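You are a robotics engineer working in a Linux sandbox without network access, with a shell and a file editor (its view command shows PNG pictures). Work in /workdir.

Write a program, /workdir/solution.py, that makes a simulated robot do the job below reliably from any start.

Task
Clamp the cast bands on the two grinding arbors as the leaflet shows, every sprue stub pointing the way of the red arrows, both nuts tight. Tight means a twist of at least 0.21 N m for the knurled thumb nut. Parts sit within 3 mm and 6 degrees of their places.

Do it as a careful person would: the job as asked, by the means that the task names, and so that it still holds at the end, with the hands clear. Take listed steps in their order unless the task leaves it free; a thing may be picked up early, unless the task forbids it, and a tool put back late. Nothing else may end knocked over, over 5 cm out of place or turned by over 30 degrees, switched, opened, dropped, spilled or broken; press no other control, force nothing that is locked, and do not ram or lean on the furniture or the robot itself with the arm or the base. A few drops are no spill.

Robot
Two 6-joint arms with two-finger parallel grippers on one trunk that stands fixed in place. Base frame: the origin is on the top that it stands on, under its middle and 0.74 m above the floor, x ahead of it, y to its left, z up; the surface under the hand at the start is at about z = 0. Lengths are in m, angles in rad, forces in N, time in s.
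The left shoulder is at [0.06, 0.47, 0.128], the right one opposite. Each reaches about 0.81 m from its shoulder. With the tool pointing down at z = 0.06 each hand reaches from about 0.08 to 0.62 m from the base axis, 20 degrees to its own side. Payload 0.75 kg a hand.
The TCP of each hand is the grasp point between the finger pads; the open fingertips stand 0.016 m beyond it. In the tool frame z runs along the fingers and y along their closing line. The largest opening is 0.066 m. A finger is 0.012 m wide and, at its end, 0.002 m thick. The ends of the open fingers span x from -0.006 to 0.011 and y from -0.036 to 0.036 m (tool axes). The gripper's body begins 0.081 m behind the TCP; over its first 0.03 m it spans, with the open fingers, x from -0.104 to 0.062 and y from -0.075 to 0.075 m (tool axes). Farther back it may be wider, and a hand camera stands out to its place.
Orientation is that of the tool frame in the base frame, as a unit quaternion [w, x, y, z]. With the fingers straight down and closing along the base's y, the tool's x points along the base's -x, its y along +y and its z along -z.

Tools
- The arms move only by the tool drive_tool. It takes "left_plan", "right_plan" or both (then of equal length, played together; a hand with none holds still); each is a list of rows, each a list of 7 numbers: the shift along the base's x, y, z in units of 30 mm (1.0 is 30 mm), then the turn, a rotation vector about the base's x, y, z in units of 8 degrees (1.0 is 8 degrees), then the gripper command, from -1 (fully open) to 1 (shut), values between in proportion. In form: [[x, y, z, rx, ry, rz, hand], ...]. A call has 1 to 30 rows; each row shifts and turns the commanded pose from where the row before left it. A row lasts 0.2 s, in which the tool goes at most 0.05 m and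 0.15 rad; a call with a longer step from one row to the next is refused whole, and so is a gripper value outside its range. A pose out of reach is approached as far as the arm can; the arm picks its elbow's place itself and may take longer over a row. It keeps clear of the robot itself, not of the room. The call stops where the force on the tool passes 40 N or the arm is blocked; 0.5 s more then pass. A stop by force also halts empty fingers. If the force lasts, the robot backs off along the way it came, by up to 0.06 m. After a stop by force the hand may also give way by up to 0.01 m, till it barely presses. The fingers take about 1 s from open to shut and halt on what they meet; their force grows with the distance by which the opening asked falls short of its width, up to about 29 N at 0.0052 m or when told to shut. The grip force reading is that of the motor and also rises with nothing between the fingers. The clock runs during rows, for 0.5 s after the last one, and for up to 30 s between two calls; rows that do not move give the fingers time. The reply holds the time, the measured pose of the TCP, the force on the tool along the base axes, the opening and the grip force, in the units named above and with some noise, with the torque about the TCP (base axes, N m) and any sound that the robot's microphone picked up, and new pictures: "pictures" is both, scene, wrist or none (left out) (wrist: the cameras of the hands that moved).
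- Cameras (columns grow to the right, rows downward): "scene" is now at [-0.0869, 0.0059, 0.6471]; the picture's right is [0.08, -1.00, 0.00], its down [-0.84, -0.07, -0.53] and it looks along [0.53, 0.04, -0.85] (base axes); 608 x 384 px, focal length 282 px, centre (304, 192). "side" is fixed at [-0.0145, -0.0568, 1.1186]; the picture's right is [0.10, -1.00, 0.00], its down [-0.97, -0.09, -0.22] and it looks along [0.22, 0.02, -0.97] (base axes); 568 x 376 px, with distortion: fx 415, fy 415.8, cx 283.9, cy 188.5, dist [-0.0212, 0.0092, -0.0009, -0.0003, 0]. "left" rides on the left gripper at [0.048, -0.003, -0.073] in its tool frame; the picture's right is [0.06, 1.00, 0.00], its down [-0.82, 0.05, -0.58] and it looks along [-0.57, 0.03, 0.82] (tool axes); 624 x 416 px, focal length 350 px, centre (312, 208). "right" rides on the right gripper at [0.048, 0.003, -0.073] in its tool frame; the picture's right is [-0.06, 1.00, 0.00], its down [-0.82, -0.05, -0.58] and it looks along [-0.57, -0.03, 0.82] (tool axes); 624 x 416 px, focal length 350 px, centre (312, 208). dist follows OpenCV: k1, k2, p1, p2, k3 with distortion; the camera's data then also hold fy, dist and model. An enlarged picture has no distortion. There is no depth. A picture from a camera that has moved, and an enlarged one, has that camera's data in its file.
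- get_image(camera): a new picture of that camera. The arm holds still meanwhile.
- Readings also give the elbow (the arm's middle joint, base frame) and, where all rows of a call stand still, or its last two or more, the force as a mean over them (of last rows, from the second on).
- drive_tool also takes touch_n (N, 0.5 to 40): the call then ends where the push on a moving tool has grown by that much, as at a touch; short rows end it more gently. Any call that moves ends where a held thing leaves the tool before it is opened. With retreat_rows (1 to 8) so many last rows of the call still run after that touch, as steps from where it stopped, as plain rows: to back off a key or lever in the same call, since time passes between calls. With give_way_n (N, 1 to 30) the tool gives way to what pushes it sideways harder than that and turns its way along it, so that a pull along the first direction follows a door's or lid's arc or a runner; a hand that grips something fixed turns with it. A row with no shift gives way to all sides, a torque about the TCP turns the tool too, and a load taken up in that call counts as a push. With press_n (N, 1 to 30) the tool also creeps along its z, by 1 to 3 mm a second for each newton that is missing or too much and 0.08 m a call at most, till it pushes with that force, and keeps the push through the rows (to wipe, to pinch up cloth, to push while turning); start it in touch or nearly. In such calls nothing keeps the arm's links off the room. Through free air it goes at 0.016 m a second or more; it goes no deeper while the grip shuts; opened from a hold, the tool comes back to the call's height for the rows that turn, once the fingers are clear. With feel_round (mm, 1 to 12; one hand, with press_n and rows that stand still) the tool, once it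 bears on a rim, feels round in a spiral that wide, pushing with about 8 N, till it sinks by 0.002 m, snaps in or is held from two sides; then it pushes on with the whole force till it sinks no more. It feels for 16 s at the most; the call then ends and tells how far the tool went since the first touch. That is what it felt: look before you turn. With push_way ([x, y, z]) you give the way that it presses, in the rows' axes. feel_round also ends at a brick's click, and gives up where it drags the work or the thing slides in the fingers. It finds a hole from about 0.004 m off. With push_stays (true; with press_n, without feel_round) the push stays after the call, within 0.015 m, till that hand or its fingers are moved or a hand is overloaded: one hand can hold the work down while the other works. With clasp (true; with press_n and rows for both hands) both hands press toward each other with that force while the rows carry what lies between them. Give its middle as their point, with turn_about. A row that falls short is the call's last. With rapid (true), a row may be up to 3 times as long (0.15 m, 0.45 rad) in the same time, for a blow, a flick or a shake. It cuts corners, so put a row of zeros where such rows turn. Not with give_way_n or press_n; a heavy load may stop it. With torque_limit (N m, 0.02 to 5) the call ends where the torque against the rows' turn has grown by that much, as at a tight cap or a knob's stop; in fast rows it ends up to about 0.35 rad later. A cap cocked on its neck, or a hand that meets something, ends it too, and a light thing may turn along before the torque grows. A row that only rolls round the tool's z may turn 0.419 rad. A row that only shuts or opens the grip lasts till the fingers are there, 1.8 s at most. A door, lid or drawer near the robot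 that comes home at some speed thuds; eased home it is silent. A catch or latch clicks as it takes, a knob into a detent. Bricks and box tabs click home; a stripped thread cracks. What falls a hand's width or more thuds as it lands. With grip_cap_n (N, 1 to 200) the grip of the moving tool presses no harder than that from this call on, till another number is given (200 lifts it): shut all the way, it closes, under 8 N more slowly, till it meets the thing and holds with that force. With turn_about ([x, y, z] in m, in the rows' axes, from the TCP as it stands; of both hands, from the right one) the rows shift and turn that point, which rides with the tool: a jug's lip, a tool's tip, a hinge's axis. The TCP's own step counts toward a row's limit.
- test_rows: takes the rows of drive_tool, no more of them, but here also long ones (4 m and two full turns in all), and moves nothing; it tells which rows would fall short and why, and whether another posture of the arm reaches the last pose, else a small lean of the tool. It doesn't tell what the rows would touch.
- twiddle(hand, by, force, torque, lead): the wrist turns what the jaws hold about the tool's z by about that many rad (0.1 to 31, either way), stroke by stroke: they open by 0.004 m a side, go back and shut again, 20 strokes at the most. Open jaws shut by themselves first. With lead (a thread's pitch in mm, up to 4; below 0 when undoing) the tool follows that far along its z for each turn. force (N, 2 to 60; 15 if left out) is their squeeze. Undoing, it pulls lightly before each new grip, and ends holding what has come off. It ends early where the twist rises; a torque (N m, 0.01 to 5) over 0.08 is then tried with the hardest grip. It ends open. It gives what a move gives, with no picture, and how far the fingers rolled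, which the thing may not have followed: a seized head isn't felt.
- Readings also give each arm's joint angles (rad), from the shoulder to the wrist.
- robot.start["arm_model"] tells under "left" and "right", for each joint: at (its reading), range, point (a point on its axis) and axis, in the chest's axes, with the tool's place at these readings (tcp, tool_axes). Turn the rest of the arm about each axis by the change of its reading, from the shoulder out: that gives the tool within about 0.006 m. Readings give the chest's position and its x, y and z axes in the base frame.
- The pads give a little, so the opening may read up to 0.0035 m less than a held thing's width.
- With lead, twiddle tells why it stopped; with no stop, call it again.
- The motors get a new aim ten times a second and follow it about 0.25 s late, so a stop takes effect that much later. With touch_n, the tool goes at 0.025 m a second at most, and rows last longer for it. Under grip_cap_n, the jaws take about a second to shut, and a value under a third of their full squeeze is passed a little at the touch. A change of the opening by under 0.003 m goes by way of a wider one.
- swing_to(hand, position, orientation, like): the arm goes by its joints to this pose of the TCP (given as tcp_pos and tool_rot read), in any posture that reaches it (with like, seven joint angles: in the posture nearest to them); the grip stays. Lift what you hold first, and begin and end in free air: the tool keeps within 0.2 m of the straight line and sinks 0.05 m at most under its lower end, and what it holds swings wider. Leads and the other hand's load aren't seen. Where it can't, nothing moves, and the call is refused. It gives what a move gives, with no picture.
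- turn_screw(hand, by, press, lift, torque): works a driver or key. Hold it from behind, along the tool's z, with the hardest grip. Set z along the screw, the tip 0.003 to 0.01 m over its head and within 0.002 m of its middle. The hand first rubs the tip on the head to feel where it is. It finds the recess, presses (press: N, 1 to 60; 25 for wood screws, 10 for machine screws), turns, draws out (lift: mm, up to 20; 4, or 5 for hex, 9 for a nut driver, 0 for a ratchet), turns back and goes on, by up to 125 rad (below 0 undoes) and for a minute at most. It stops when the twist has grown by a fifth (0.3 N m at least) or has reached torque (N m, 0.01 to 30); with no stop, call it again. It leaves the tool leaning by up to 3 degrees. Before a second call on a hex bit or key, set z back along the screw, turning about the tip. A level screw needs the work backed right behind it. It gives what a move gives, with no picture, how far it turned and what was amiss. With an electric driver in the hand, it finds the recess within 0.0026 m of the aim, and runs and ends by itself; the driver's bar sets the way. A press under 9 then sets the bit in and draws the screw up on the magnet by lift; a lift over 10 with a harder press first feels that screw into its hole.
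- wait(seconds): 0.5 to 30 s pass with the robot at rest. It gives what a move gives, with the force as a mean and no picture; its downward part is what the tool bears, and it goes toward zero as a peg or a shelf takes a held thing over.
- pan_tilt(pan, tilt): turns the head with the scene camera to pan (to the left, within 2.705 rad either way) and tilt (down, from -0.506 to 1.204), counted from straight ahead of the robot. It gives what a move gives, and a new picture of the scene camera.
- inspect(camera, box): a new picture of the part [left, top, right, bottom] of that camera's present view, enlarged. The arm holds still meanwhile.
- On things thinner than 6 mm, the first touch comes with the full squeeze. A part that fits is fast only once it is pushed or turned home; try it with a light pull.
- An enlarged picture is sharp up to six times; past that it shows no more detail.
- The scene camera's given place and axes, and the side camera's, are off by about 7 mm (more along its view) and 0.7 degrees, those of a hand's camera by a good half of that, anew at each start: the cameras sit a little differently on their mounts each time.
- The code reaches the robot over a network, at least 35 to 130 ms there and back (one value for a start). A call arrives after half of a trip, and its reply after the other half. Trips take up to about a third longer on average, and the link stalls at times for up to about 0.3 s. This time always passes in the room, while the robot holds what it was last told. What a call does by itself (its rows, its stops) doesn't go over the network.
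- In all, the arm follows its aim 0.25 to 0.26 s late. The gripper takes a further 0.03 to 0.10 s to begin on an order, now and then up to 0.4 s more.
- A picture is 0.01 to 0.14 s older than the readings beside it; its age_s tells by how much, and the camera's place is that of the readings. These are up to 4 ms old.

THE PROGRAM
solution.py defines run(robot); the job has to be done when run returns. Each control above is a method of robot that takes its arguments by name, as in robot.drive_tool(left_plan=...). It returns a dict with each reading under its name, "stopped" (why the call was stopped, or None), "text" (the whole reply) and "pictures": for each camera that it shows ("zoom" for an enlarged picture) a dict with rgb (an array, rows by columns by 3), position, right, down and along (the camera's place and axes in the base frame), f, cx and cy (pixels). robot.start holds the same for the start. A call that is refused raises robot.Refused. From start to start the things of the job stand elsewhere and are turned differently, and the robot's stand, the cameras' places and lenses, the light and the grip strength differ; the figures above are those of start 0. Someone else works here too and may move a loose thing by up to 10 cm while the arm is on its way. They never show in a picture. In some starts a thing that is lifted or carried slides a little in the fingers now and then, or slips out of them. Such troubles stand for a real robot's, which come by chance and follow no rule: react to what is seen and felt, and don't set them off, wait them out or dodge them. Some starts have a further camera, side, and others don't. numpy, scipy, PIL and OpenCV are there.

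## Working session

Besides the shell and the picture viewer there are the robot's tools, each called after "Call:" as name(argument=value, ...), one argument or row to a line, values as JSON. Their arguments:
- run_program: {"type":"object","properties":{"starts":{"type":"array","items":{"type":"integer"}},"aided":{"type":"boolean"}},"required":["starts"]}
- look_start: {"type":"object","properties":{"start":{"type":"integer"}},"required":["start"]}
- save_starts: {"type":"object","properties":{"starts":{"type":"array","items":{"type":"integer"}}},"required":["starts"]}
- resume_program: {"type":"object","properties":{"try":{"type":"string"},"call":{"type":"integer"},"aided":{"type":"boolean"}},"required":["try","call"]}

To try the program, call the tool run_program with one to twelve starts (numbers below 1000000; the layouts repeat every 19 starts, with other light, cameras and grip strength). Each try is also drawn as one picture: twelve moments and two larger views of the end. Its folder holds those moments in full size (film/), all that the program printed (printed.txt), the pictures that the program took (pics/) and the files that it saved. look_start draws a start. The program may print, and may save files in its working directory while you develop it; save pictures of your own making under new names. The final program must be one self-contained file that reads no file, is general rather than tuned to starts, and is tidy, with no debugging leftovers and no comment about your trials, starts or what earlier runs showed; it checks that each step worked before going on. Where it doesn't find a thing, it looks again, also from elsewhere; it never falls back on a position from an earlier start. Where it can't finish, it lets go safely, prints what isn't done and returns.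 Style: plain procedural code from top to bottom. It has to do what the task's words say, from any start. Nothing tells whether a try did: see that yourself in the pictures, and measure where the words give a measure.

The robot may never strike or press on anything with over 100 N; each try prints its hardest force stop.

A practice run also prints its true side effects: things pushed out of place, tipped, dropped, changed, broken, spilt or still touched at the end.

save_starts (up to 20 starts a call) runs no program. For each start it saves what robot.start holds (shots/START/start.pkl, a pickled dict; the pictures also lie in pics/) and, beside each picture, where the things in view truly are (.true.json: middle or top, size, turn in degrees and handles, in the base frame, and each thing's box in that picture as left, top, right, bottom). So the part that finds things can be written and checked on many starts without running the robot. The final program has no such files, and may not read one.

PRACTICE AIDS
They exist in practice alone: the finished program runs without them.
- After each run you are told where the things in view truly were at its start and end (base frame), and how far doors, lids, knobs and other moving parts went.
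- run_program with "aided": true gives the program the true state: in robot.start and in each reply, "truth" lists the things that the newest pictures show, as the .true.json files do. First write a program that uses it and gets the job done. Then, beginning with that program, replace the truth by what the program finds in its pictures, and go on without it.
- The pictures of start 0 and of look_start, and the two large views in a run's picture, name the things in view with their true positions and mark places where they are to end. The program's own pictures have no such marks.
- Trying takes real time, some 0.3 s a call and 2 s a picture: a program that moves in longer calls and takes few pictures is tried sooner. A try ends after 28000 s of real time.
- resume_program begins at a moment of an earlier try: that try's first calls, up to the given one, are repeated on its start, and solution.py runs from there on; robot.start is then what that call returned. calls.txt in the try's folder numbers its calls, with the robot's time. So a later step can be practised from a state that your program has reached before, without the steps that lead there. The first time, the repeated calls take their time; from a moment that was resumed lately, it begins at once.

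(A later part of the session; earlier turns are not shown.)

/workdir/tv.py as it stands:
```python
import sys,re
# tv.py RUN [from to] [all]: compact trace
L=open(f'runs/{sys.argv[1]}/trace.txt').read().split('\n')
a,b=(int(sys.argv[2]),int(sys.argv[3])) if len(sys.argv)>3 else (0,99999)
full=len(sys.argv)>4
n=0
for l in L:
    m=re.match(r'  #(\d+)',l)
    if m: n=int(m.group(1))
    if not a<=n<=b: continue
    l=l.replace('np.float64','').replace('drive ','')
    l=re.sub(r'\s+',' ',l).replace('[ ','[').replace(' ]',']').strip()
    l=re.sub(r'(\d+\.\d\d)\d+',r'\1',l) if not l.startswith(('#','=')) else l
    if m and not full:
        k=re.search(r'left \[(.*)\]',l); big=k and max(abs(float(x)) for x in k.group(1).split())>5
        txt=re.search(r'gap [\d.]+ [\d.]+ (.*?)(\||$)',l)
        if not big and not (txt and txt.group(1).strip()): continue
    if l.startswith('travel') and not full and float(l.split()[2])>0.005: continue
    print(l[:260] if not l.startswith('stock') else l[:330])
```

```bash
cd /workdir && for s in 110 103 111; do echo == $s; python3 tv.py 032_start$s 0 99999 all | grep -B3 -A16 DRAW | cut -c1-170 | head -64; done; cat exp.py
```

```text
== 110
test [-52.72 120.85 0.7 -260.01 22.92] short: row 3, 4, 5, 6, 7, 8, 9 (row 3: the arm would meet the robot's body; short by 0.05
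test [-52.63 120.32 0.7 -260.01 31.51] short: row 3, 4, 5, 6, 7, 8, 9 (row 3: the arm would meet the robot's body; short by 0.05
test [-42. 121.78 0.7 -270.01 22.92] short: row 3, 4, 5, 6, 7, 8, 9 (row 3: the arm would meet the robot's body; short by 0.04
DRAW [-41.10 61.54 0.7 60.00 22.92] [-11.10 113.51 0.7 60.00 22.92]
travel 2 0.01
#374 542.2 l F [2.3, -9.9, 0.7] T -0.08 gap 0.0372 0.1 | to [121.3 72.2 118. -0.5 0.] left [0.1 -0.3 1.1 0. -0.]
#375 544.8 l F [-0.2, -9.8, 0.8] T -0.1 gap 0.0372 0.1 | to [-11.1 113.5 118. 60. 0.] left [-0.6 0.6 -0.6 -0.1 -0.2]
#376 546.4 l F [-2.5, -8.9, 1.3] T 0.02 gap 0.0372 0.1 | to [-11.1 113.5 117. 60. 22.9] left [-0.5 -0.4 -1.5 -0.1 0.1]
#377 548.4 l F [-0.9, -2.2, 4.5] T -0.04 gap 0.0372 0.2 | to [-11.1 113.5 40. 60. 22.9] left [-0.4 0.3 -0.6 -0.1 -0.1]
#378 549.7 l F [2.1, 7.8, 0.1] T -0.01 gap 0.0372 0.0 | to [-41.1 61.5 40. 60. 22.9] left [-3. -4.6 -1.2 -0.1 0.]
upright yellow band [-73.95 28.05 0.] score -0.0 sup 0.0
fallen [-42.98 43.30 30.62] tilt 22.38 117.73 foot 23.07 score 1e-04 sup 0.09
#380 553.2 l F [-1.6, -8.2, -1.4] T -0.03 gap 0.0372 0.1 | to [-11.1 113.5 42.7 60. 22.9] left [-2.5 -3.7 0.2 -0.1 -0.]
#381 554.8 l F [-0.1, 0.3, -6.3] T -0.02 gap 0.0372 0.0 | to [-8.6 117.2 117. 60.1 22.9] left [-0.4 -4.8 -1.7 0.2 -0.2]
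#382 556.3 l F [3.0, 6.5, -1.8] T -0.09 gap 0.0372 0.1 | to [-8.6 117.2 118. 60.1 0.] left [-3. -2.7 0.3 -0.3 -0.2]
travel 1 0.01
#383 560.3 l F [5.1, -1.8, 1.4] T 0.13 gap 0.0372 0.0 | to [330. 430. 170. 0. 0.] left [-3.9 -5.5 2.4 0.1 -0.3]
#384 561.1 swing l F [7.5, -0.5, 1.3] T -0.14 gap 0.0372 0.0
stock bar(304,38)0.73 large(8,-74)0.63 nut(319,-76)0.74 nut(271,-195)0.72 small(154,262)0.79 yello(253,-187)0.21
===== yellow band right [0.253 -0.187 0.021] attempt 1
== 103
travel 1 0.01
#335 492.3 l F [7.8, -2.8, 2.5] T 0.15 gap 0.0329 0.1 | to [330. 430. 170. 0. 0.] left [1.4 2.3 -0.7 0.5 0.1]
#336 493.1 swing l F [-4.5, -1.6, -1.9] T 0.1 gap 0.0329 0.0
DRAW [-29.62 -73.08 0.7 240.01 31.51] [-59.62 -125.04 0.7 240.01 31.51]
travel 2 0.01
#338 499.9 r F [1.3, 2.2, 4.4] T -0.11 gap 0.0366 0.1
#339 501.4 r F [1.7, 1.7, 3.9] T -0.13 gap 0.0366 0.1 | to [119.1 -197.5 118. 240. 0.] left [-0.8 1.8 -2.4 -0.1 0.2]
#340 503.6 r F [3.9, -9.8, -2.6] T 0.13 gap 0.0366 0.1 | to [-59.6 -125. 118. 240. 0.] left [-0.9 1.4 -2.2 -0.4 0.1]
#341 505.4 r F [-4.5, 7.3, 0.6] T -0.01 gap 0.0366 0.1 | to [-59.6 -125. 117. 240. 31.5] left [0.8 0.3 -4. 0.5 -0.2]
#342 507.3 r F [-1.5, 1.5, 4.5] T -0.05 gap 0.0366 0.1 | to [-59.6 -125. 40. 240. 31.5] left [0.2 1. -1.1 0.3 0.1]
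#343 509.1 r F [1.7, -7.9, 0.5] T -0.1 gap 0.0366 0.0 | to [-29.6 -73.1 40. 240. 31.5] left [0.8 -0.5 0.2 0.3 0.1]
upright blue spacer [-28.30 -73.08 0.14] score 0.89 sup 0.76
fallen [-28.25 -73.01 4.36] tilt 14.42 -98.03 foot -1.5 score 0.58 sup 0.78
#345 510.3 r F [2.7, -8.7, -0.3] T -0.11 gap 0.0366 0.0 | to [-28.9 -74.2 8.1 240. 31.5] left [1.1 -1.7 -31.7 0.3 0.1]
RESYNC [-1.14 68.16 38.86 -104.16 -77.79 123.09]
#346 511.1 r F [1.9, -8.4, 1.1] T -0.1 gap 0.0366 0.0 | to [-28.9 -74.2 8.1 240. 31.5] left [1.1 -1.7 -31.7 0.3 0.1]
RESYNC [-0.76 68.16 38.86 -104.16 -77.79 123.09]
#347 514.5 r F [-4.3, 8.1, -3.7] T 0.02 gap 0.0366 0.2 | to [-59.6 -125. 41.3 240. 31.5] left [2.4 -5.7 -7.5 -0.4 -0.6]
#348 516.0 r F [-0.2, -1.4, -5.7] T -0.01 gap 0.0366 0.1 | to [-62. -119.4 117. 240.5 32.1] left [2.6 -5.6 -5.9 -0.9 -0.4]
#349 517.8 r F [1.3, -9.7, -2.8] T -0.11 gap 0.0366 0.0 | to [-62. -119.4 118. 240.5 0.] left [0.1 -5.1 -2.4 -0.3 -0.4]
--
travel 1 0.01
#398 602.0 l F [1.0, -1.1, -3.9] T -0.12 gap 0.0329 0.0 | to [330. 430. 170. 0. 0.] left [-0.5 -0.4 -0.5 0.1 0.1]
#399 602.8 swing l F [-1.0, 0.2, -0.9] T 0.01 gap 0.0329 0.1
DRAW [-29.89 -73.54 0.7 240.01 22.92] [-59.89 -125.51 0.7 240.01 22.92]
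travel 2 0.01
#401 609.6 r F [1.7, 1.4, 5.0] T -0.09 gap 0.0366 0.1
#402 611.1 r F [1.2, 2.2, 3.9] T -0.1 gap 0.0366 0.0 | to [119.1 -197.5 118. 240. 0.] left [-0. -0.6 -1.2 0.3 -0.1]
#403 613.3 r F [3.1, -8.8, -2.6] T 0.11 gap 0.0366 0.1 | to [-59.9 -125.5 118. 240. 0.] left [0.7 0.6 2.2 -0.1 -0.1]
#404 614.8 r F [-4.0, 8.6, 1.3] T 0.06 gap 0.0366 0.1 | to [-59.9 -125.5 117. 240. 22.9] left [1. 0.5 -1.5 0.2 0.1]
#405 616.8 r F [-1.6, 3.0, 4.1] T -0.03 gap 0.0366 0.0 | to [-59.9 -125.5 40. 240. 22.9] left [1.2 0.7 -2.2 0.1 -0.1]
#406 618.5 r F [1.7, -8.0, 1.6] T -0.13 gap 0.0366 0.0 | to [-29.9 -73.5 40. 240. 22.9] left [1.8 0.6 0.2 -0.2 0.1]
upright blue spacer [-27.91 -73.21 0.17] score 0.90 sup 0.82
#408 619.4 r F [3.0, -7.7, 0.5] T -0.12 gap 0.0366 0.0 | to [-28.8 -74.8 8.2 240. 22.9] left [2.9 -0.6 -31.6 -0.2 0.1]
RESYNC [-5.34 63.01 39.02 -59.06 -89.91 74.02]
#409 620.2 r F [1.7, -7.5, 0.2] T -0.02 gap 0.0366 0.0 | to [-28.8 -74.8 8.2 240. 22.9] left [3. -1. -31.9 -0.2 0.]
RESYNC [-5.34 63.03 40.02 -59.06 -89.91 74.02]
#410 623.3 r F [-3.8, 8.4, -1.8] T 0.15 gap 0.0366 0.0 | to [-59.9 -125.5 41.6 240. 22.9] left [1.9 -4.7 -5.4 -0.5 -0.2]
#411 624.9 r F [0.6, -1.2, -5.2] T -0.02 gap 0.0366 0.0 | to [-61.8 -120.8 117. 240.5 23.2] left [1.6 -4.1 -5.7 -0.2 -0.5]
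#412 626.4 r F [1.8, -10.7, -3.6] T -0.06 gap 0.0366 0.0 | to [-61.8 -120.8 118. 240.5 0.] left [0.2 -4.5 -3. 0.3 -0.3]
travel 2 0.01
--
#457 705.6 r F [-2.0, 8.4, 1.1] T -0.14 gap 0.0366 0.2 | to [-20. -220. 118. 30. 0.] left [1. -0.4 0.2 -0.1 0.]
stock bar(294,-6)0.68 blue (-28,-72)0.49 large(218,-273)0.68 nut(17,-114)0.68 nut(-39,59)0.57 rose (250,-229)0.64 small(348,224)0.80 yello(233,-148)0.39
===== blue spacer right [-0.029 -0.072 0.021] attempt 2
DRAW [-29.89 -73.54 0.7 240.01 22.92] [-59.89 -125.51 0.7 240.01 22.92]
travel 1 0.01
#460 713.1 r F [3.5, -9.6, -3.4] T -0.1 gap 0.0366 0.0
#461 713.9 r F [3.0, -9.1, -3.2] T -0.13 gap 0.0366 0.1 | to [-59.9 -125.5 118. 240. 0.] left [-0.8 -0.3 -0.1 0.1 0.]
#462 715.5 r F [-1.5, 8.0, 1.3] T 0.06 gap 0.0366 0.0 | to [-59.9 -125.5 117. 240. 22.9] left [0.6 1. -1.9 0.3 0.1]
#463 717.5 r F [-1.2, 1.3, 4.2] T 0.04 gap 0.0366 0.1 | to [-59.9 -125.5 40. 240. 22.9] left [-0.7 1.1 -0.9 -0.1 0.1]
#464 719.3 r F [2.5, -9.2, 0.2] T -0.11 gap 0.0366 0.1 | to [-29.9 -73.5 40. 240. 22.9] left [0.4 -0.1 -0.6 -0.2 -0.3]
upright blue spacer [-27.76 -73.03 0.28] score 0.89 sup 0.85
#466 720.1 r F [2.0, -9.0, 0.3] T -0.13 gap 0.0366 0.1 | to [-28.7 -74.6 8.3 240. 22.9] left [1.5 -1. -31.5 -0.2 -0.3]
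RESYNC [-4.91 63.07 36.45 -48.62 -87.67 66.00]
#467 720.9 r F [2.0, -5.5, 1.5] T -0.07 gap 0.0366 0.2 | to [-28.7 -74.6 8.3 240. 22.9] left [1.9 -1.8 -32.1 -0.2 -0.4]
RESYNC [-4.91 63.11 38.45 -48.61 -86.67 65.99]
#468 724.3 r F [-3.6, 9.3, -2.5] T 0.08 gap 0.0366 0.1 | to [-59.9 -125.5 41.9 240. 22.9] left [1.6 -4.9 -3.7 -0.4 -0.6]
#469 725.8 r F [0.9, -0.3, -5.1] T -0.02 gap 0.0366 0.1 | to [-61.5 -120.6 117. 240.5 23.5] left [3.7 -5.1 -4.1 -0.6 -0.4]
#470 727.4 r F [2.6, -10.1, -2.4] T -0.03 gap 0.0366 0.0 | to [-61.5 -120.6 118. 240.5 0.] left [1.4 -5.3 -4.4 0.1 -0.5]
RESYNC [1.77 -3.49 20.05 -2.33 -2.07 1.44]
travel 2 0.01
--
travel 1 0.01
== 111
#492 690.8 l F [2.8, -9.4, 1.7] T -0.09 gap 0.0382 0.0 | to [105.3 167.1 118. -90.3 0.] left [0.3 0.7 -2.3 0.1 0.3]
#493 694.2 l F [-0.6, -0.3, -7.0] T -0.12 gap 0.0382 0.1 | to [330. 430. 170. 0. 0.] left [-0.4 -1.4 -1.8 -0. 0.5]
#494 694.9 swing l F [-4.6, 1.5, -1.8] T -0.04 gap 0.0382 0.0
DRAW [29.40 -55.35 6.85 -70.00 22.92] [49.92 -111.73 6.85 -70.00 22.92]
travel 1 0.01
#496 698.9 r F [0.4, -9.7, -1.6] T 0.09 gap 0.0381 0.0 | to [49.9 -111.7 118. -70. 0.] left [-0.1 -2.3 -0.7 -0.3 -0.3]
#497 700.4 r F [-0.2, 9.3, 0.8] T -0.01 gap 0.0381 0.0 | to [49.9 -111.7 117. -70. 22.9] left [-2.5 0.8 2. 0.1 0.5]
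#498 702.4 r F [0.2, 1.8, 4.9] T 0.01 gap 0.0381 0.0 | to [49.9 -111.7 40. -70. 22.9] left [0.6 -0.9 -0.7 -0. -0.]
#499 704.0 r F [0.8, -8.9, -0.4] T 0.04 gap 0.0381 0.1 | to [29.4 -55.4 40. -70. 22.9] left [-0.2 0.3 -1.9 0.1 -0.]
upright nut [30.39 -56.81 0.03] score 0.73 sup 1.0
#501 705.5 r F [0.5, 1.5, 4.7] T -0.04 gap 0.0381 0.0 | to [29.8 -55.2 18. -70. 22.9] left [0.7 0.3 -1.5 -0.1 -0.1]
#502 707.0 r F [-1.3, 0.4, 3.6] T -0.02 gap 0.0381 0.0 | to [29.8 -55.2 6.9 -70. 22.9] left [-0.5 0.1 0. 0. -0.1]
#503 708.4 r F [-0.8, 2.6, 3.9] T -0.02 gap 0.0272 25.4
#504 711.5 r F [-0.4, 8.9, -3.8] T -0.06 gap 0.0272 25.2 | to [49.9 -111.7 8.5 -70. 22.9] left [-0.5 -0.6 1.1 0. -0.1]
#505 712.9 r F [0.7, 5.5, -4.4] T 0.04 gap 0.0387 0.1
#506 714.8 r F [-0.5, -0.6, -6.1] T 0.08 gap 0.0387 0.1 | to [51.4 -113. 117. -69.7 22.5] left [0. 2. 1.3 -0. 0.1]
#507 716.4 r F [0.1, -9.9, -3.0] T 0.04 gap 0.0387 0.1 | to [51.4 -113. 118. -69.7 0.] left [0.4 -0.6 0.6 -0.1 -0.]
travel 1 0.01
#508 720.1 r F [7.6, 3.0, 1.3] T -0.1 gap 0.0387 0.1 | to [330. -430. 170. 0. 0.] left [-0.3 -1.9 3.1 -0.1 -0.1]
#509 720.9 swing r F [1.2, 0.5, -3.5] T -0.05 gap 0.0387 0.1
_job=run
def plant(robot,shop,kind,near,rng):
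    arm=min(shop['arms'],key=lambda a:apart(a['shoulder'],near))
    parts=[p for p in shop['parts'] if p['kind']==kind and can_work_at(arm,p['pose'][:3,3]) and apart(p['pose'][:3,3],[0,0])>0.1]
    if not parts: return
    part=parts[0];shop['parts']=[p for p in shop['parts'] if p is not part]
    bring_in(robot,shop,arm);tr('=====',kind,'PLANT',near,0)
    way=next((w for w in ways_from_trunk(shop,arm,kind,level(near)) if can_come_to(robot,arm,w[1])),None)
    if way is None: shop['parts'].append(part);return
    grip,end=way;stop=level(near+(end-grip)[:3],rng.uniform(0,6.28))
    pose=find_from_above(robot,shop,arm,kind,part['pose'])
    pose,plan=approach(robot,shop,arm,kind,pose,stop)
    held=take(robot,arm,kind,pose,*plan['take'])
    if held is None: let_go(robot,arm,kind);return
    set_down(robot,shop,arm,kind,held,plan['target'],*plan['put'])
    if plan['target'] is not stop: return
    shop['parts'].pop()
    travel(robot,shop,arm,over(end));glide(robot,arm,over(end,TRAVEL-MM));glide(robot,arm,over(end,0.04),0.015)
    pose=look_at(robot,arm,kind,stop,0.012)
    if pose is not None:
        close_on(robot,arm,kind,pose,*grip[3:])
        glide(robot,arm,over(grip,spot_of(arm)[2]+1.5*MM),0.005,free=False);set_opening(robot,arm,opening_for(kind))
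        glide(robot,arm,over(grip,0.04),0.01);glide(robot,arm,over(end,0.04),0.015)
        shop['parts'].append(dict(kind=kind,pose=level(near),score=1,worth=1,misses=0));print('planted',kind,np.round(near[:2]*1000))
    rise(robot,arm)
def run(robot):
    shop={"arms":[new_arm(robot.start,hand) for hand in HANDS],"needed":[kind for step in STEPS for kind in step],"misses":[],"bad grips":[],"posts":[]}
    rng=np.random.default_rng(int(robot.start['left_tcp_pos'][0]*1e4))
    survey(robot,shop)
    for arm in shop["arms"]:
        bring_in(robot,shop,arm);calibrate(robot,shop,arm)
    for side,kinds in ((1,['rose band','yellow band','black spacer','small collar','nut']),(-1,['yellow band','rose band','blue spacer','large collar','nut'])):
        az,r=side*rng.uniform(60,125)*DEGREE,rng.uniform(0.067,0.078)
        try: plant(robot,shop,str(rng.choice(kinds)),r*np.array([np.cos(az),np.sin(az),0]),rng)
        except Exception: tr(traceback.format_exc())
    for arm in shop['arms']:
        park(robot,shop,arm);set_opening(robot,arm,OPEN)
    tr('===== JOB','',0)
    _job(robot)
```

```bash
cd /workdir && cat src/a_head.py src/d_motion.py
```

```text
"""Stacks bands, spacers and collars on the two grinding arbors, bridges them and tightens the nuts.

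Lengths are in m and angles in rad. A pose is a 4 x 4 matrix in the base frame. A "spot" is
[x, y, z, yaw, lean] of the point between the fingertips. With no lean, the fingers point straight down;
the lean turns the hand about the line along which they close.
"""
import re
from functools import lru_cache
from itertools import product

import cv2
import numpy as np
from scipy import ndimage
from scipy.spatial.transform import Rotation

MM = 0.001
DEGREE = np.pi / 180
HANDS = ("left", "right")

# The robot. Joint values leave out the unused third joint.
JOINTS = [0, 1, 3, 4, 5, 6]
TIP = 16.3 * MM                                          # fingertips beyond the TCP
OPEN = 66 * MM
STICTION = np.array([3.8, 9.8, 8.5, 1.2, 1.6, 4.5]) * 0.001  # how far each joint trails its aim
DROOP = np.array([0, -16, -10.5, 0, 0, 0]) * 0.001         # aim less reading, without the stiction
# How large an arm's errors tend to be: six joint offsets, sag, base shift, shift and turn of the camera's mount.
LEEWAY = np.r_[0.02, 0.015, 0.015, [0.035] * 3, 0.02, 0.015, 0.015, 0.002, [0.005] * 3, [0.006] * 3]
REACH = 0.592                                            # from shoulder to wrist, short of a straight elbow
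WRIST = 0.216                                            # wrist above the fingertips
TRAVEL = 0.118                                           # height of the fingertips that clears the studs
ALL_YAWS = np.arange(-270, 271, 10) * DEGREE
LEANS = -42 * DEGREE, 36 * DEGREE                        # how far the hand can lean just over the table
FINGER = np.array([[10.7, 29.8, -13.8], [8.8, -0.07, 16.4], [-1.3, -0.22, 16.1], [-21.1, 5.1, -40.4]]) * MM
# The hand as boxes: from and to along the tool's x, half width (beyond a finger's face for the first three),
# from and to above the fingertips.
HAND = np.array([[-5, 11, 7, 0, 12], [-12, 12, 16, 12, 30], [-25, 18, 28, 30, 97], [30, 62, 15, 72, 110],
                 [-35, 35, 75, 95, 140], [-110, 0, 35, 97, 180], [-50, 50, 50, 140, 280]]) * MM

# The fixture, in its own frame: origin on the table between the arbors, arrows along -x.
PLATE_TOP = 12 * MM
SEAT = 26 * MM
SHANK_TOP = 62.3 * MM
CONE_TOP = 71.5 * MM
STUD_TOP = 96.5 * MM
ARBOR_Y = 42 * MM
ARBORS = np.array([[-0.3, 42, 0], [-0.3, -42, 0]]) * MM
RIM = np.array([[-44.06, -84.7], [39.48, -84.7], [39.48, 84.7], [-44.06, 84.7]]) * MM
# Rounds of spots from which a hand looks at the plate: x, y to the hand's own side, z, and yaw in degrees.
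CHECKING_VIEWS = [[(-0.035, 0.04, 0.12, 0), (0, 0.04, 0.12, -80), (0, 0.04, 0.12, -140)],
                  [(-0.02, 0.03, 0.118, -45), (-0.025, -0.03, 0.118, -10), (-0.035, 0, 0.118, 35),
                   (-0.025, 0.06, 0.16, 0)],
                  [(0, 0.03, 0.14, -110), (0, 0.05, 0.14, -45), (-0.03, 0, 0.14, 0), (-0.03, 0.04, 0.14, 25)]]
# Spots from which a hand looks over the bench, in the base frame: x, y to the hand's own side, and yaw.
SEARCHING_VIEWS = [(0.36, 0.2, 0), (0.3, 0.38, 0), (0.12, 0.2, 0), (-0.02, 0.22, -0.5)]

# The parts: outer radius, bore radius, height, and the width and height of their rounded edge.
SHAPES = {
    "rose band": np.array([10.6, 8.3, 6.6, 1.0, 4.2]) * MM,
    "yellow band": np.array([12.4, 10.1, 6.6, 1.0, 4.2]) * MM,
    "black spacer": np.array([10.5, 8.35, 6.0, 0.6, 0.6]) * MM,
    "blue spacer": np.array([12.25, 10.1, 6.0, 0.6, 0.6]) * MM,
    "small collar": np.array([11.5, 8.3, 14.0, 0.6, 0.6]) * MM,
    "large collar": np.array([13.25, 10.1, 14.0, 0.6, 0.6]) * MM,
    "nut": np.array([13.2, 5.15, 16.0, 0.3, 0.3]) * MM,
    "bar": np.array([13.0, 4.5, 8.0, 0.3, 0.3]) * MM,
}
# Their colours: redness, yellowness, leeway in saturation and in hue, lightness and its leeway.
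COLOURS = {
    "rose band": (0.345, 0.19, 0.18, 0.07, 4.5, 2.0),
    "yellow band": (0.25, 1.05, 0.35, 0.2, 4.2, 2.0),
    "black spacer": (0.03, 0.02, 0.15, 0.15, 3.4, 0.55),
    "blue spacer": (-0.35, -0.66, 0.3, 0.22, 4.1, 2.0),
    "small collar": (0.0, 0.03, 0.12, 0.12, 4.7, 0.6),
    "large collar": (0.0, 0.03, 0.12, 0.12, 4.7, 0.6),
    "nut": (0.21, 0.74, 0.22, 0.12, 4.4, 2.0),
    "bar": (0.75, 0.7, 0.28, 0.25, 4.3, 2.0),
    "table": (-0.29, -0.03, 0.13, 0.1, 4.2, 2.0),
}
BOSS = 8 * MM, 6 * MM        # radius and height of the boss under the nut's knurl
COUNTERSINK = 0.8 * MM       # width and depth of the chamfer round the nut's bore
BAR_HALF = 60 * MM
FALLEN = 25 * DEGREE         # a part tilted by more has to be righted
POST_TOP = 21 * MM
REST_TOP = 14 * MM
PITCH = 1.25 * MM
FREE_RUN = 5.2 * 2 * np.pi   # how far a nut surely turns before it seats
THREAD_START = 87 * MM       # the nut's underside where the thread takes it
PROBES = np.array([[0, 0], [0, 0], [-1.3, 0], [1.3, 0], [0, 1.3], [0, -1.3]]) * MM  # offsets tried when a part sticks
TIGHT = 0.21                 # N m
FIRM = 0.31                  # N m, the twist aimed at

# The leaflet's steps, each with the parts for the thin arbor (on the left) and the thick one.
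BANDS, SPACERS = ("rose band", "yellow band"), ("black spacer", "blue spacer")
STEPS = [BANDS, SPACERS, BANDS, SPACERS, BANDS, ("small collar", "large collar"), ("bar",), ("nut", "nut")]


# ---------------------------------------------------------------- geometry

def rotation(vector):
    return cv2.Rodrigues(np.asarray(vector, float))[0]


def frame(place, axes=np.eye(3)):
    pose = np.eye(4)
    pose[:3, 3], pose[:3, :3] = place, axes
    return pose


def level(place, yaw=0.0):
    return frame(place, rotation([0, 0, yaw]))


def spot_at(place, z, yaw, lean=0.0):
    return np.array([place[0], place[1], z, yaw, lean], float)


def over(spot, z=TRAVEL):
    return spot_at(spot, z, spot[3], spot[4] if z < TRAVEL else 0)


def tool_at(spot):
    axes = rotation([0, 0, spot[3]]) @ rotation([0, spot[4], 0]) @ np.diag([-1, 1, -1])
    return frame(spot[:3] - TIP * axes[:, 2], axes)


def nudged(pose, step):
    return frame(pose[:3, 3] + step[:3], rotation(step[3:]) @ pose[:3, :3])


def difference(pose, other):
    return np.r_[pose[:3, 3] - other[:3, 3], Rotation.from_matrix(pose[:3, :3] @ other[:3, :3].T).as_rotvec()]


def carried(pose, points):
    return np.asarray(points) @ pose[:3, :3].T + pose[:3, 3]


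def squared_up(axes):
    u, _, v = np.linalg.svd(np.asarray(axes, float).T)
    return u @ v


def wrapped(angle):
    return (angle + np.pi) % (2 * np.pi) - np.pi


def heading(vector):
    return np.arctan2(vector[1], vector[0])


def apart(a, b):
    return np.linalg.norm(np.asarray(a)[..., :2] - np.asarray(b)[..., :2], axis=-1)


# ---------------------------------------------------------------- arm model

def new_arm(start, hand):
    """The arm's chain, its camera, and what is known of its errors."""
    model, chest = start["arm_model"][hand], np.array(start["chest position"])
    axes = np.array(model["axis"])[JOINTS]
    arm = dict(hand=hand, side=1 if hand == "left" else -1, at=np.array(model["at"])[JOINTS],
               range=np.array(model["range"])[JOINTS], points=np.array(model["point"])[JOINTS] + chest,
               axes=axes / np.linalg.norm(axes, axis=1)[:, None],
               tool=frame(model["tcp"] + chest, squared_up(model["tool_axes"])),
               errors=np.zeros(16), droop=DROOP, stiction=STICTION, opening=OPEN, gap=OPEN, gains=1, parked=False,
               offsets=[])
    arm["shoulder"] = arm["points"][1]
    arm["lens"] = view_of(start["pictures"][hand])
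    arm["mount"] = np.linalg.inv(arm["tool"]) @ arm["lens"]["pose"]
    arm["joints"] = arm["at"].copy()
    return arm


def chain(arm, joints):
    """The tool's pose as the robot reads it at these joint angles, and its Jacobian."""
    link, axes, points = np.eye(4), [], []
    for axis, point, angle in zip(arm["axes"], arm["points"], joints - arm["at"]):
        axes.append(link[:3, :3] @ axis)
        points.append(carried(link, point))
        turn = rotation(axis * angle)
        link = link @ frame(point - turn @ point, turn)
    tool = link @ arm["tool"]
    return tool, np.hstack([np.cross(axes, tool[:3, 3] - points), axes]).T


def true_tool(arm, joints, errors):
    offsets = errors[:6].copy()
    offsets[1] += errors[6] * (apart(chain(arm, joints)[0][:3, 3], arm["shoulder"]) - 0.45)
    tool = chain(arm, joints + offsets)[0]
    tool[:3, 3] += errors[7:10]
    return tool


def true_camera(arm, joints, errors):
    return true_tool(arm, joints, errors) @ nudged(arm["mount"], errors[10:])


def joints_for(arm, goal, joints, errors):
    for _ in range(20):
        miss = difference(goal, true_tool(arm, joints, errors))
        if np.abs(miss).max() < 2e-5:
            break
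        jacobian = chain(arm, joints)[1]
        step = np.linalg.solve(jacobian.T @ jacobian + 1e-5 * np.eye(6), jacobian.T @ miss)
        joints = joints + step * min(1, 0.5 / np.abs(step).max())
    return joints


# ---------------------------------------------------------------- moving

def note(arm, reply):
    arm["joints"] = np.array(reply[arm["hand"] + "_joint angles"])[JOINTS]
    arm["gap"] = reply[arm["hand"] + "_finger_gap"]
    return reply


def spot_of(arm):
    tool = true_tool(arm, arm["joints"], arm["errors"])
    wound = arm["side"] * (arm["joints"][5] - arm["joints"][0])
    yaw = wound + wrapped(heading(tool[:, 1]) - np.pi / 2 - wound)
    return np.r_[carried(tool, [0, 0, TIP]), yaw, np.arcsin(tool[2, 0])]


def sagged(arm, joints):
    """The aim at which the joints would rest at these angles if they had no stiction."""
    aim = joints + arm["droop"]
    aim[1] -= 0.05 * (apart(chain(arm, joints)[0][:3, 3], arm["shoulder"]) - 0.4)
    return aim


def aim_for(arm, spot):
    """The joint angles to aim at for this spot."""
    azimuth = heading(spot[:2] - arm["shoulder"][:2])
    seed = np.array([-arm["side"] * azimuth, 0.2, 1.6, 0, 1.35, arm["side"] * (spot[3] - azimuth)])
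    return sagged(arm, joints_for(arm, tool_at(spot), seed, arm["errors"]))


def swing(robot, arm, spot):
    """Goes by the joints through free air. This also makes the commanded pose known again."""
    aim = aim_for(arm, spot)
    pose = chain(arm, aim)[0]
    x, y, z, w = Rotation.from_matrix(pose[:3, :3]).as_quat()
    note(arm, robot.swing_to(hand=arm["hand"], position=pose[:3, 3].tolist(), orientation=[w, x, y, z],
                             like=np.insert(aim, 2, 0).tolist()))
    arm["aim"] = aim


def rows_of(arm, steps):
    grip = float(np.clip(1 - 2 * arm["opening"] / OPEN, -1, 1))
    return [[*(step[:3] / 0.03).tolist(), *(step[3:] / (8 * DEGREE)).tolist(), grip] for step in steps]


def can_come_to(robot, arm, spot):
    """Checks the joints' ranges, and asks the robot whether the arm would meet its own body at or beside the spot.

    A leaning hand also has to keep its wrist over the bench, away from the walls.
    """
    wrist = carried(tool_at(spot), [0, 0, TIP - WRIST])
    beside_trunk = 0.08 < wrist[1] * arm["side"] < 0.27
    if spot[4] and not (wrist[0] < 0.43 and abs(wrist[1]) < 0.46 and (wrist[0] > 0.05 or beside_trunk)):
        return False
    above = way_between(arm, spot_of(arm), over(spot, TRAVEL + 0.05), 4)
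    round_it = [spot + np.array([x, y, -6, 0, 0]) * MM for x, y in ((0, 0), (4, 0), (0, 4), (-4, 0), (0, -4))]
    aims = [aim_for(arm, within_reach(arm, one)) for one in (*above, *round_it)]
    if aims[-1][4] < 0.35 or np.any(np.abs(aims[-1] - arm["range"].mean(1)) > np.ptp(arm["range"], axis=1) / 2 - 0.05):
        return False
    poses = [chain(arm, aim)[0] for aim in (arm["aim"], *aims)]
    rows = rows_of(arm, [difference(b, a) for a, b in zip(poses, poses[1:])])
    reply = robot.test_rows(**{arm["hand"] + "_plan": rows})
    #T if 'fall short' in reply['text']: tr('test',spot*[1000,1000,1000,57.3,57.3],reply['text'][20:110])
    short = re.search(r"(\d+) \(row", reply["text"])
    return short is None or int(short[1]) <= len(above)


def send(robot, arm, steps, **options):
    rows = rows_of(arm, steps)
    for first in range(0, len(rows), 30):
        reply = note(arm, robot.drive_tool(**{arm["hand"] + "_plan": rows[first:first + 30]}, **options))
        if reply["stopped"]:
            arm["aim"] = sagged(arm, arm["joints"])
            break
    return reply


def within_reach(arm, spot):
    """The spot, drawn in toward the shoulder as far as the arm needs."""
    way = spot[:3] - WRIST * tool_at(spot)[:3, 2] - arm["shoulder"]
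    share = np.sqrt(max(REACH ** 2 - way[2] ** 2, 0)) / apart(way, [0, 0])
    return spot - np.r_[way[:2] * max(0, 1 - share), 0, 0, 0]


def way_between(arm, start, goal, count):
    """Spots on an arc round the shoulder. A straight way would cut in and throw the elbow back at the wall."""
    centre, goal = arm["shoulder"][:2], within_reach(arm, goal)
    ends = [np.r_[apart(spot, centre), heading(spot[:2] - centre), spot[2:]] for spot in (start, goal)]
    radius, azimuth, z, yaw, lean = np.linspace(*ends, count + 1)[1:].T
    return np.c_[centre[0] + radius * np.cos(azimuth), centre[1] + radius * np.sin(azimuth), z, yaw, lean]


def glide(robot, arm, goal, pace=0.03, free=True):
    """Moves to the goal, each joint's aim leading by its stiction. Gives what is left of the way.

    A move through free air also corrects what is known of the joints' droop and stiction.
    """
    start, joints, aim = spot_of(arm), arm["joints"], arm["aim"]
    count = int(max(np.linalg.norm((goal - start)[:3]) / pace, np.linalg.norm((goal - start)[3:]) / 0.125)) + 1
    resting, ways, steps = joints, np.zeros(6), []
    for spot in way_between(arm, start, goal, count):
        joints = joints_for(arm, tool_at(spot), joints, arm["errors"])
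        moving = np.abs(joints - resting) > np.array([0.5, 0.5, 0.7, 1.5, 1.5, 3]) * 0.001
        ways = np.where(moving, np.sign(joints - resting), ways)
        resting = np.where(moving, joints, resting)
        ahead = np.where(moving, sagged(arm, resting) + ways * arm["stiction"], aim)
        step = difference(chain(arm, ahead)[0], chain(arm, aim)[0])
        pieces = int(max(np.linalg.norm(step[:3]) / 0.048, np.linalg.norm(step[3:]) / 0.145)) + 1
        steps += [step / pieces] * pieces
        aim = ahead
    arm["aim"] = aim
    if not send(robot, arm, steps + [np.zeros(6)])["stopped"] and free:
        lead = aim - sagged(arm, arm["joints"])
        trailing = lead - np.where(ways != 0, ways * arm["stiction"], np.clip(lead, -arm["stiction"], arm["stiction"]))
        if np.abs(trailing[:3]).max() > 0.02 or np.abs(trailing).max() > 0.04:
            #T tr('RESYNC',trailing*1000)
            arm["aim"] = aim - trailing
        else:
            trailing = np.clip(trailing, -0.008, 0.008)
            droop = arm["droop"] + 0.35 * trailing
            arm["droop"] = np.clip(droop, DROOP - 0.008, DROOP + 0.008)
            arm["aim"] = aim - 2 * (droop - arm["droop"])
            arm["stiction"] = np.clip(arm["stiction"] + 0.2 * ways * trailing, 0.4 * STICTION, 1.6 * STICTION)
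    #T keep('glide',hand=arm['hand'],aim=aim,q=arm['joints'],want=joints,ways=ways,count=count,free=free,droop=arm['droop'],st=arm['stiction'],dist=np.linalg.norm((goal-start)[:3]))
    return goal - spot_of(arm)


def settle(robot, arm, goal, pace, across, upward):
    """Glides to the goal, and again while the hand rests farther off it than allowed."""
    for attempt in range(5):
        left = glide(robot, arm, goal, pace)
        there = np.linalg.norm(left[:2]) < across and abs(left[2]) < upward and abs(left[3]) < 0.8 * DEGREE
        if there or (attempt > 0 and np.linalg.norm(left[:3]) > 6 * MM):
            break
    return left


def set_opening(robot, arm, opening):
    if opening != arm["opening"]:
        arm["opening"] = opening
        send(robot, arm, [np.zeros(6)] * 3)


def roll(robot, arm, angle, rate, sink=0.0, **options):
    """Turns the wrist alone, counter-clockwise as seen from above, and lets the aim sink meanwhile."""
    pose, count = chain(arm, arm["aim"])[0], int(abs(angle) / rate) + 1
    step = np.r_[pose[:3, 2] * sink, -pose[:3, 2] * angle]
    arm["aim"] = joints_for(arm, nudged(pose, step), arm["aim"] + [0, 0, 0, 0, 0, arm["side"] * angle], np.zeros(16))
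    return send(robot, arm, [step / count] * count, rapid=rate > 0.14, **options)


def picture_of(robot, camera):
    return robot.get_image(camera=camera)["pictures"][camera]


def enlarged(robot, camera, view, point, power):
    size = np.array(view["rgb"].shape[1::-1])
    middle = np.clip(project(view, point), size / power / 2, size - size / power / 2)
    box = np.round(np.r_[middle - size / power / 2, middle + size / power / 2]).astype(int)
    return robot.inspect(camera=camera, box=box.tolist())["pictures"]["zoom"]


def close_view(robot, arm, point, width):
    """An enlarged picture of the hand's camera that spans about this width round the point."""
    view = dict(arm["lens"], pose=true_camera(arm, arm["joints"], arm["errors"]))
    distance = np.linalg.norm(view["pose"][:3, 3] - point)
    power = np.clip(view["rgb"].shape[0] * distance / (view["f"] * width), 1, 5)
    return hand_view(arm, enlarged(robot, arm["hand"], view, point, power))
```

```bash
cd /workdir && sed -n 1,224p src/f_task.py
```

```text
# ---------------------------------------------------------------- planning a grip

def opening_for(kind):
    return 2 * SHAPES[kind][0] + 12 * MM


def kept_above(spot, floor):
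    """The spot, raised if need be so that the fingertips stay over the floor."""
    return over(spot, max(spot[2], floor + 0.7 * MM + FINGER[1, 0] * max(0, -np.sin(spot[4]))))


def grip_spot(kind, pose, yaw, lean=0.0):
    """Where the fingertips grip the part. The pads' middle is a little off the wrist's axis; a nut goes on the axis."""
    off, depth = (0, 4.5 * MM) if kind == "nut" else (3 * MM, 2.5 * MM * (1 + np.sin(tilt_of(pose))))
    place = middle_of(kind, pose) + tool_at([0, 0, 0, yaw, lean])[:3, :3] @ [-off, 0, depth]
    return kept_above(np.r_[place, yaw, lean], foot_of(kind, pose))


def can_work_at(arm, place, z=TRAVEL):
    return np.linalg.norm([*place[:2], z + WRIST] - arm["shoulder"]) < REACH - 0.004


def obstacles_round(shop, kind, pose):
    """What could be in the way of the fingers at a part that lies so."""
    points = obstacles(shop, middle_of(kind, pose), 0.075 if kind == "bar" else SHAPES[kind][0] + 0.008)
    return points[points[:, 2] > foot_of(kind, pose) + 4 * MM]


def room_to_grip(shop, arm, kind, pose):
    """A function of yaw and lean that tells how much room the hand has on its way down to the part."""
    points = obstacles_round(shop, kind, pose)

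    @lru_cache(None)
    def clearance(yaw, lean=0.0):
        spot = grip_spot(kind, pose, yaw, lean)
        return min(room(arm, points, one, opening_for(kind)) for one in (spot, over(spot, 0.06), over(spot)))
    return clearance


def failures_near(shop, pose, yaw):
    return sum(apart(spot, pose[:3, 3]) < 0.015 and abs(wrapped(spot[3] - yaw)) < 0.4 for spot in shop["bad grips"])


def plan_carry(robot, shop, arm, kind, pose, target, aligned):
    """How to take the part and put it at the target with most room for the upright hand, or None."""
    ends = pose, target
    rooms, tested = [room_to_grip(shop, arm, kind, end) for end in ends], {}
    stub = kind in BANDS and lies_flat(kind, pose)
    offsets = np.array([0, 180] if kind == "bar" else range(0, 360, 10)) * DEGREE
    now, plans = spot_of(arm)[3], []
    for offset in offsets[np.abs(np.sin(offsets)) < 0.8] if stub else offsets:
        turns = heading(target[:, 0]) + offset + np.array([0, np.pi] if kind == "bar" else [0])
        for first in yaws_like(heading(pose[:, 0]) + offset):
            bother = abs(first - now) + 10 * (stub * np.sin(offset) ** 2 + failures_near(shop, pose, first))
            for last in yaws_like(turns) if aligned else ALL_YAWS:
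                clear, effort = min(rooms[0](first), rooms[1](last)), bother + abs(last - first) + abs(last)
                if clear > 2 * MM:
                    plans.append((min(clear, 0.015) + 0.1 * min(rooms[1](last), 0.015) - 0.0005 * effort, first, last))
    for _, *yaws in sorted(plans, reverse=True):
        for end, yaw in enumerate(yaws):
            if (end, yaw) not in tested:
                tested[end, yaw] = can_come_to(robot, arm, grip_spot(kind, ends[end], yaw))
            if not tested[end, yaw]:
                break
        else:
            #T tr('plan',np.degrees(yaws),_,rooms[0](yaws[0]),rooms[1](yaws[1]))
            return dict(take=(yaws[0], 0), target=target, put=(yaws[1], 0))
    return None


def from_trunk(place):
    return min(apart(place, [0, 0]), 0.175)


def freedom_at(arm, points, kind, pose):
    """From 0 to 1, the share of the yaws at which the hand has room to grip a part that lies so."""
    yaws = yaws_like(heading(pose[:, 0]) + np.array([0, np.pi])) if kind == "bar" else ALL_YAWS[::2]
    rooms = np.array([room(arm, points, grip_spot(kind, pose, yaw), opening_for(kind)) for yaw in yaws])
    return np.clip(rooms / 0.01, 0, 1).sum() / max(1, (rooms >= 0).sum())


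def free_place(shop, kind, arms):
    """A level pose on the bare table, with room round it, that these arms reach.

    Places away from the trunk count more, since a small part can get lost under its foot.
    """
    points, options = obstacles(shop), []
    low = points[points[:, 2] < 0.13]
    body = np.c_[np.linspace(-0.05, 0.05, 5), np.zeros((5, 2))] if kind == "bar" else np.zeros((1, 3))
    for place in grid([0.2, 0], (0.14, 0.16), 0.008, 0).reshape(-1, 3):
        stretch = max(0, *(apart(place, arm["shoulder"]) - 0.55 for arm in arms))
        if all(can_work_at(arm, place, 0.05) for arm in arms):
            for pose in (level(place, yaw) for yaw in ((0, np.pi / 2) if kind == "bar" else (np.pi,))):
                gap = min(0.06, *(apart(low, point).min() for point in carried(pose, body)))
                if gap > 0.025:
                    worth = from_trunk(place) + 0.5 * gap - 0.3 * stretch - 0.02 * apart(place, shop["plate"][:3, 3])
                    options.append((worth, pose))
    best, best_merit = None, 0
    for worth, pose in sorted(options, key=lambda option: -option[0]):
        if worth > best_merit:
            merit = worth * min(1, freedom_at(arms[0], points, kind, pose) / 0.75)
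            if merit > best_merit:
                best, best_merit = pose, merit
    if best is None:
        raise RuntimeError(f"there is no free place to set the {kind} down")
    #T tr('free',best[:3,3]*1000,best_merit)
    return best


def leaning_place(robot, shop, arm, lean):
    """A spot just over the bare table at which the hand has room to lean so."""
    points, now, options = obstacles(shop), spot_of(arm), []
    for place in grid([0.22, 0.14 * arm["side"]], (0.18, 0.28), 0.02, 0).reshape(-1, 3):
        gap = apart(points, place).min()
        if gap > 0.035 and can_work_at(arm, place) and apart(place, arm["shoulder"]) > 0.22:
            for spot in (spot_at(place, 0.004, yaw, lean) for yaw in ALL_YAWS[::3]):
                clear = min(room(arm, points, one, OPEN) for one in (spot, over(spot)))
                effort = apart(place, now) + apart(place, shop["plate"][:3, 3]) + 0.05 * abs(spot[3] - now[3])
                if clear > 8 * MM:
                    merit = min(clear, 0.018) + 0.2 * min(gap, 0.06) + 0.03 * from_trunk(place) - 0.005 * effort
                    options.append((merit, spot))
    for _, spot in sorted(options, key=lambda option: -option[0]):
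        if can_come_to(robot, arm, spot):
            #T tr('leaning place',spot*[1000,1000,1000,57.3,57.3],_,len(options))
            return spot
    raise RuntimeError("there is no free place to right a fallen part")


def plan_righting(robot, shop, arm, kind, pose):
    """How to grip a fallen part across its level diameter and set it down in the open, nearer upright, or None.

    The hand leans to take a nut that lies on its head, and where there is no room for it upright.
    """
    tilt, way = tilt_of(pose), heading(pose[:, 2])
    on_head, clearance, now = tilt > 115 * DEGREE, room_to_grip(shop, arm, kind, pose), spot_of(arm)[3]
    across = yaws_like(way + np.array([0, -12, 12, 180, 168, 192]) * DEGREE)
    options = []
    for yaw in ALL_YAWS if np.sin(tilt) < 0.25 else across:
        turn = -np.sign(np.cos(yaw - way)) * tilt if tilt > FALLEN else 0
        on_stub = kind in BANDS and lies_flat(kind, pose) and abs(np.sin(yaw - heading(pose[:, 0]))) > 0.8
        effort = abs(yaw - now) + 10 * failures_near(shop, pose, yaw) + 20 * abs(np.sin(yaw - way) * np.sin(tilt))
        for lean in () if on_stub else (0, *LEANS, *np.array([-24, -12, 12, 24]) * DEGREE):
            turning_over = on_head and lean == LEANS[int(turn < 0)]
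            merit = min(clearance(yaw, lean), 0.012) + turning_over - 0.02 * abs(lean) - 0.0005 * effort
            if clearance(yaw, lean) > 0.5 * MM + 8 * MM * abs(lean):
                put_lean = lean if on_head and not turning_over else np.clip(lean + turn, *LEANS)
                options.append((merit, yaw, lean, put_lean))
    for _, yaw, lean, put_lean in sorted(options, reverse=True):
        if can_come_to(robot, arm, grip_spot(kind, pose, yaw, lean)):
            spot = leaning_place(robot, shop, arm, put_lean)
            #T tr('righting',np.degrees([yaw,lean,put_lean]),_,clearance(yaw,lean))
            return dict(take=(yaw, lean), target=level([*spot[:2], 0]), put=(spot[3], put_lean))
    return None


def plan_move(robot, shop, arm, kind, pose, goal):
    """The next move of the part: to its goal if one grip can do that, else to the table. None if no grip will do."""
    failures = sum(apart(spot, pose[:3, 3]) < 0.012 for spot in shop["bad grips"])
    if failures > 3 or (kind == "bar" and tilt_of(pose) > 2 * FALLEN):
        return None
    plan = None
    if lies_flat(kind, pose) and can_work_at(arm, goal[:3, 3]):
        plan = plan_carry(robot, shop, arm, kind, pose, goal, kind in BANDS or kind == "bar")
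    if plan is None and (kind == "bar" or tilt_of(pose) < FALLEN):
        plan = plan_carry(robot, shop, arm, kind, pose, free_place(shop, kind, shop["arms"]), kind == "bar")
    return plan_righting(robot, shop, arm, kind, pose) if plan is None and kind != "bar" else plan


# ---------------------------------------------------------------- taking and setting down

def look_at(robot, arm, kind, pose, reach):
    width = 2 * reach + (0.1 if kind == "bar" else 0.036)
    return locate(close_view(robot, arm, middle_of(kind, pose), width), kind, pose, reach)


def find_from_above(robot, shop, arm, kind, pose):
    """Looks for the part near this pose from over it, and if need be once more from another side."""
    yaws = yaws_like(heading(pose[:, 0]) + np.array([0, np.pi])) if kind == "bar" else ALL_YAWS
    points = obstacles(shop)
    tall = points[points[:, 2] > 0.04]
    for _ in range(2):
        yaw = best_yaw(arm, tall, np.r_[pose[:2, 3], 0.04], opening_for(kind), yaws, spot_of(arm)[3])
        if room(arm, points, spot_at(pose[:, 3], TRAVEL, yaw), arm["opening"]) < 3 * MM:
            break
        travel(robot, shop, arm, spot_at(pose[:, 3], TRAVEL, yaw))
        seen = look_at(robot, arm, kind, pose, 0.028)
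        if seen is not None:
            return seen
        yaws = yaws[np.abs(wrapped(yaws - yaw)) > 1.5]
    return None


def approach(robot, shop, arm, kind, pose, goal):
    """Brings the open hand close over the part and looks again, planning anew if it lies otherwise than it seemed.

    Gives the part's pose, or None if it is not there, and the plan, or None if it cannot be gripped.
    """
    for attempt in range(3):
        plan = plan_move(robot, shop, arm, kind, pose, goal)
        if plan is None:
            return pose, None
        spot = grip_spot(kind, pose, *plan["take"])
        if abs(spot[3] - spot_of(arm)[3]) > 0.05 or attempt > 0:
            rise(robot, arm)
            travel(robot, shop, arm, over(spot))
        arm["opening"] = opening_for(kind)
        if spot[4]:
            glide(robot, arm, over(spot, TRAVEL - MM))
        glide(robot, arm, over(spot, max(top_of(kind, pose), max(levels_of(kind)) + SHAPES[kind][2]) + 0.014), 0.02)
        before, pose = pose, look_at(robot, arm, kind, pose, 0.009 if lies_flat(kind, pose) else 0.014)
        if pose is None:
            break
        agreement = pose[:3, 2] @ before[:3, 2]
        same_attitude = (agreement if kind == "nut" else abs(agreement)) > np.cos(12 * DEGREE)
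        if attempt == 2 or (same_attitude and abs(foot_of(kind, pose) - foot_of(kind, before)) < 7 * MM):
            if (kind in BANDS and lies_flat(kind, pose) and lies_flat(kind, before)) or kind == "bar":
                turn = wrapped(2 * (heading(pose[:, 0]) - heading(before[:, 0]))) / 2
                plan["take"] = plan["take"][0] + turn, plan["take"][1]
            if plan["target"] is not goal or tilt_of(pose) < FALLEN:
                return pose, plan
    return pose, None


def holding(arm, kind):
```

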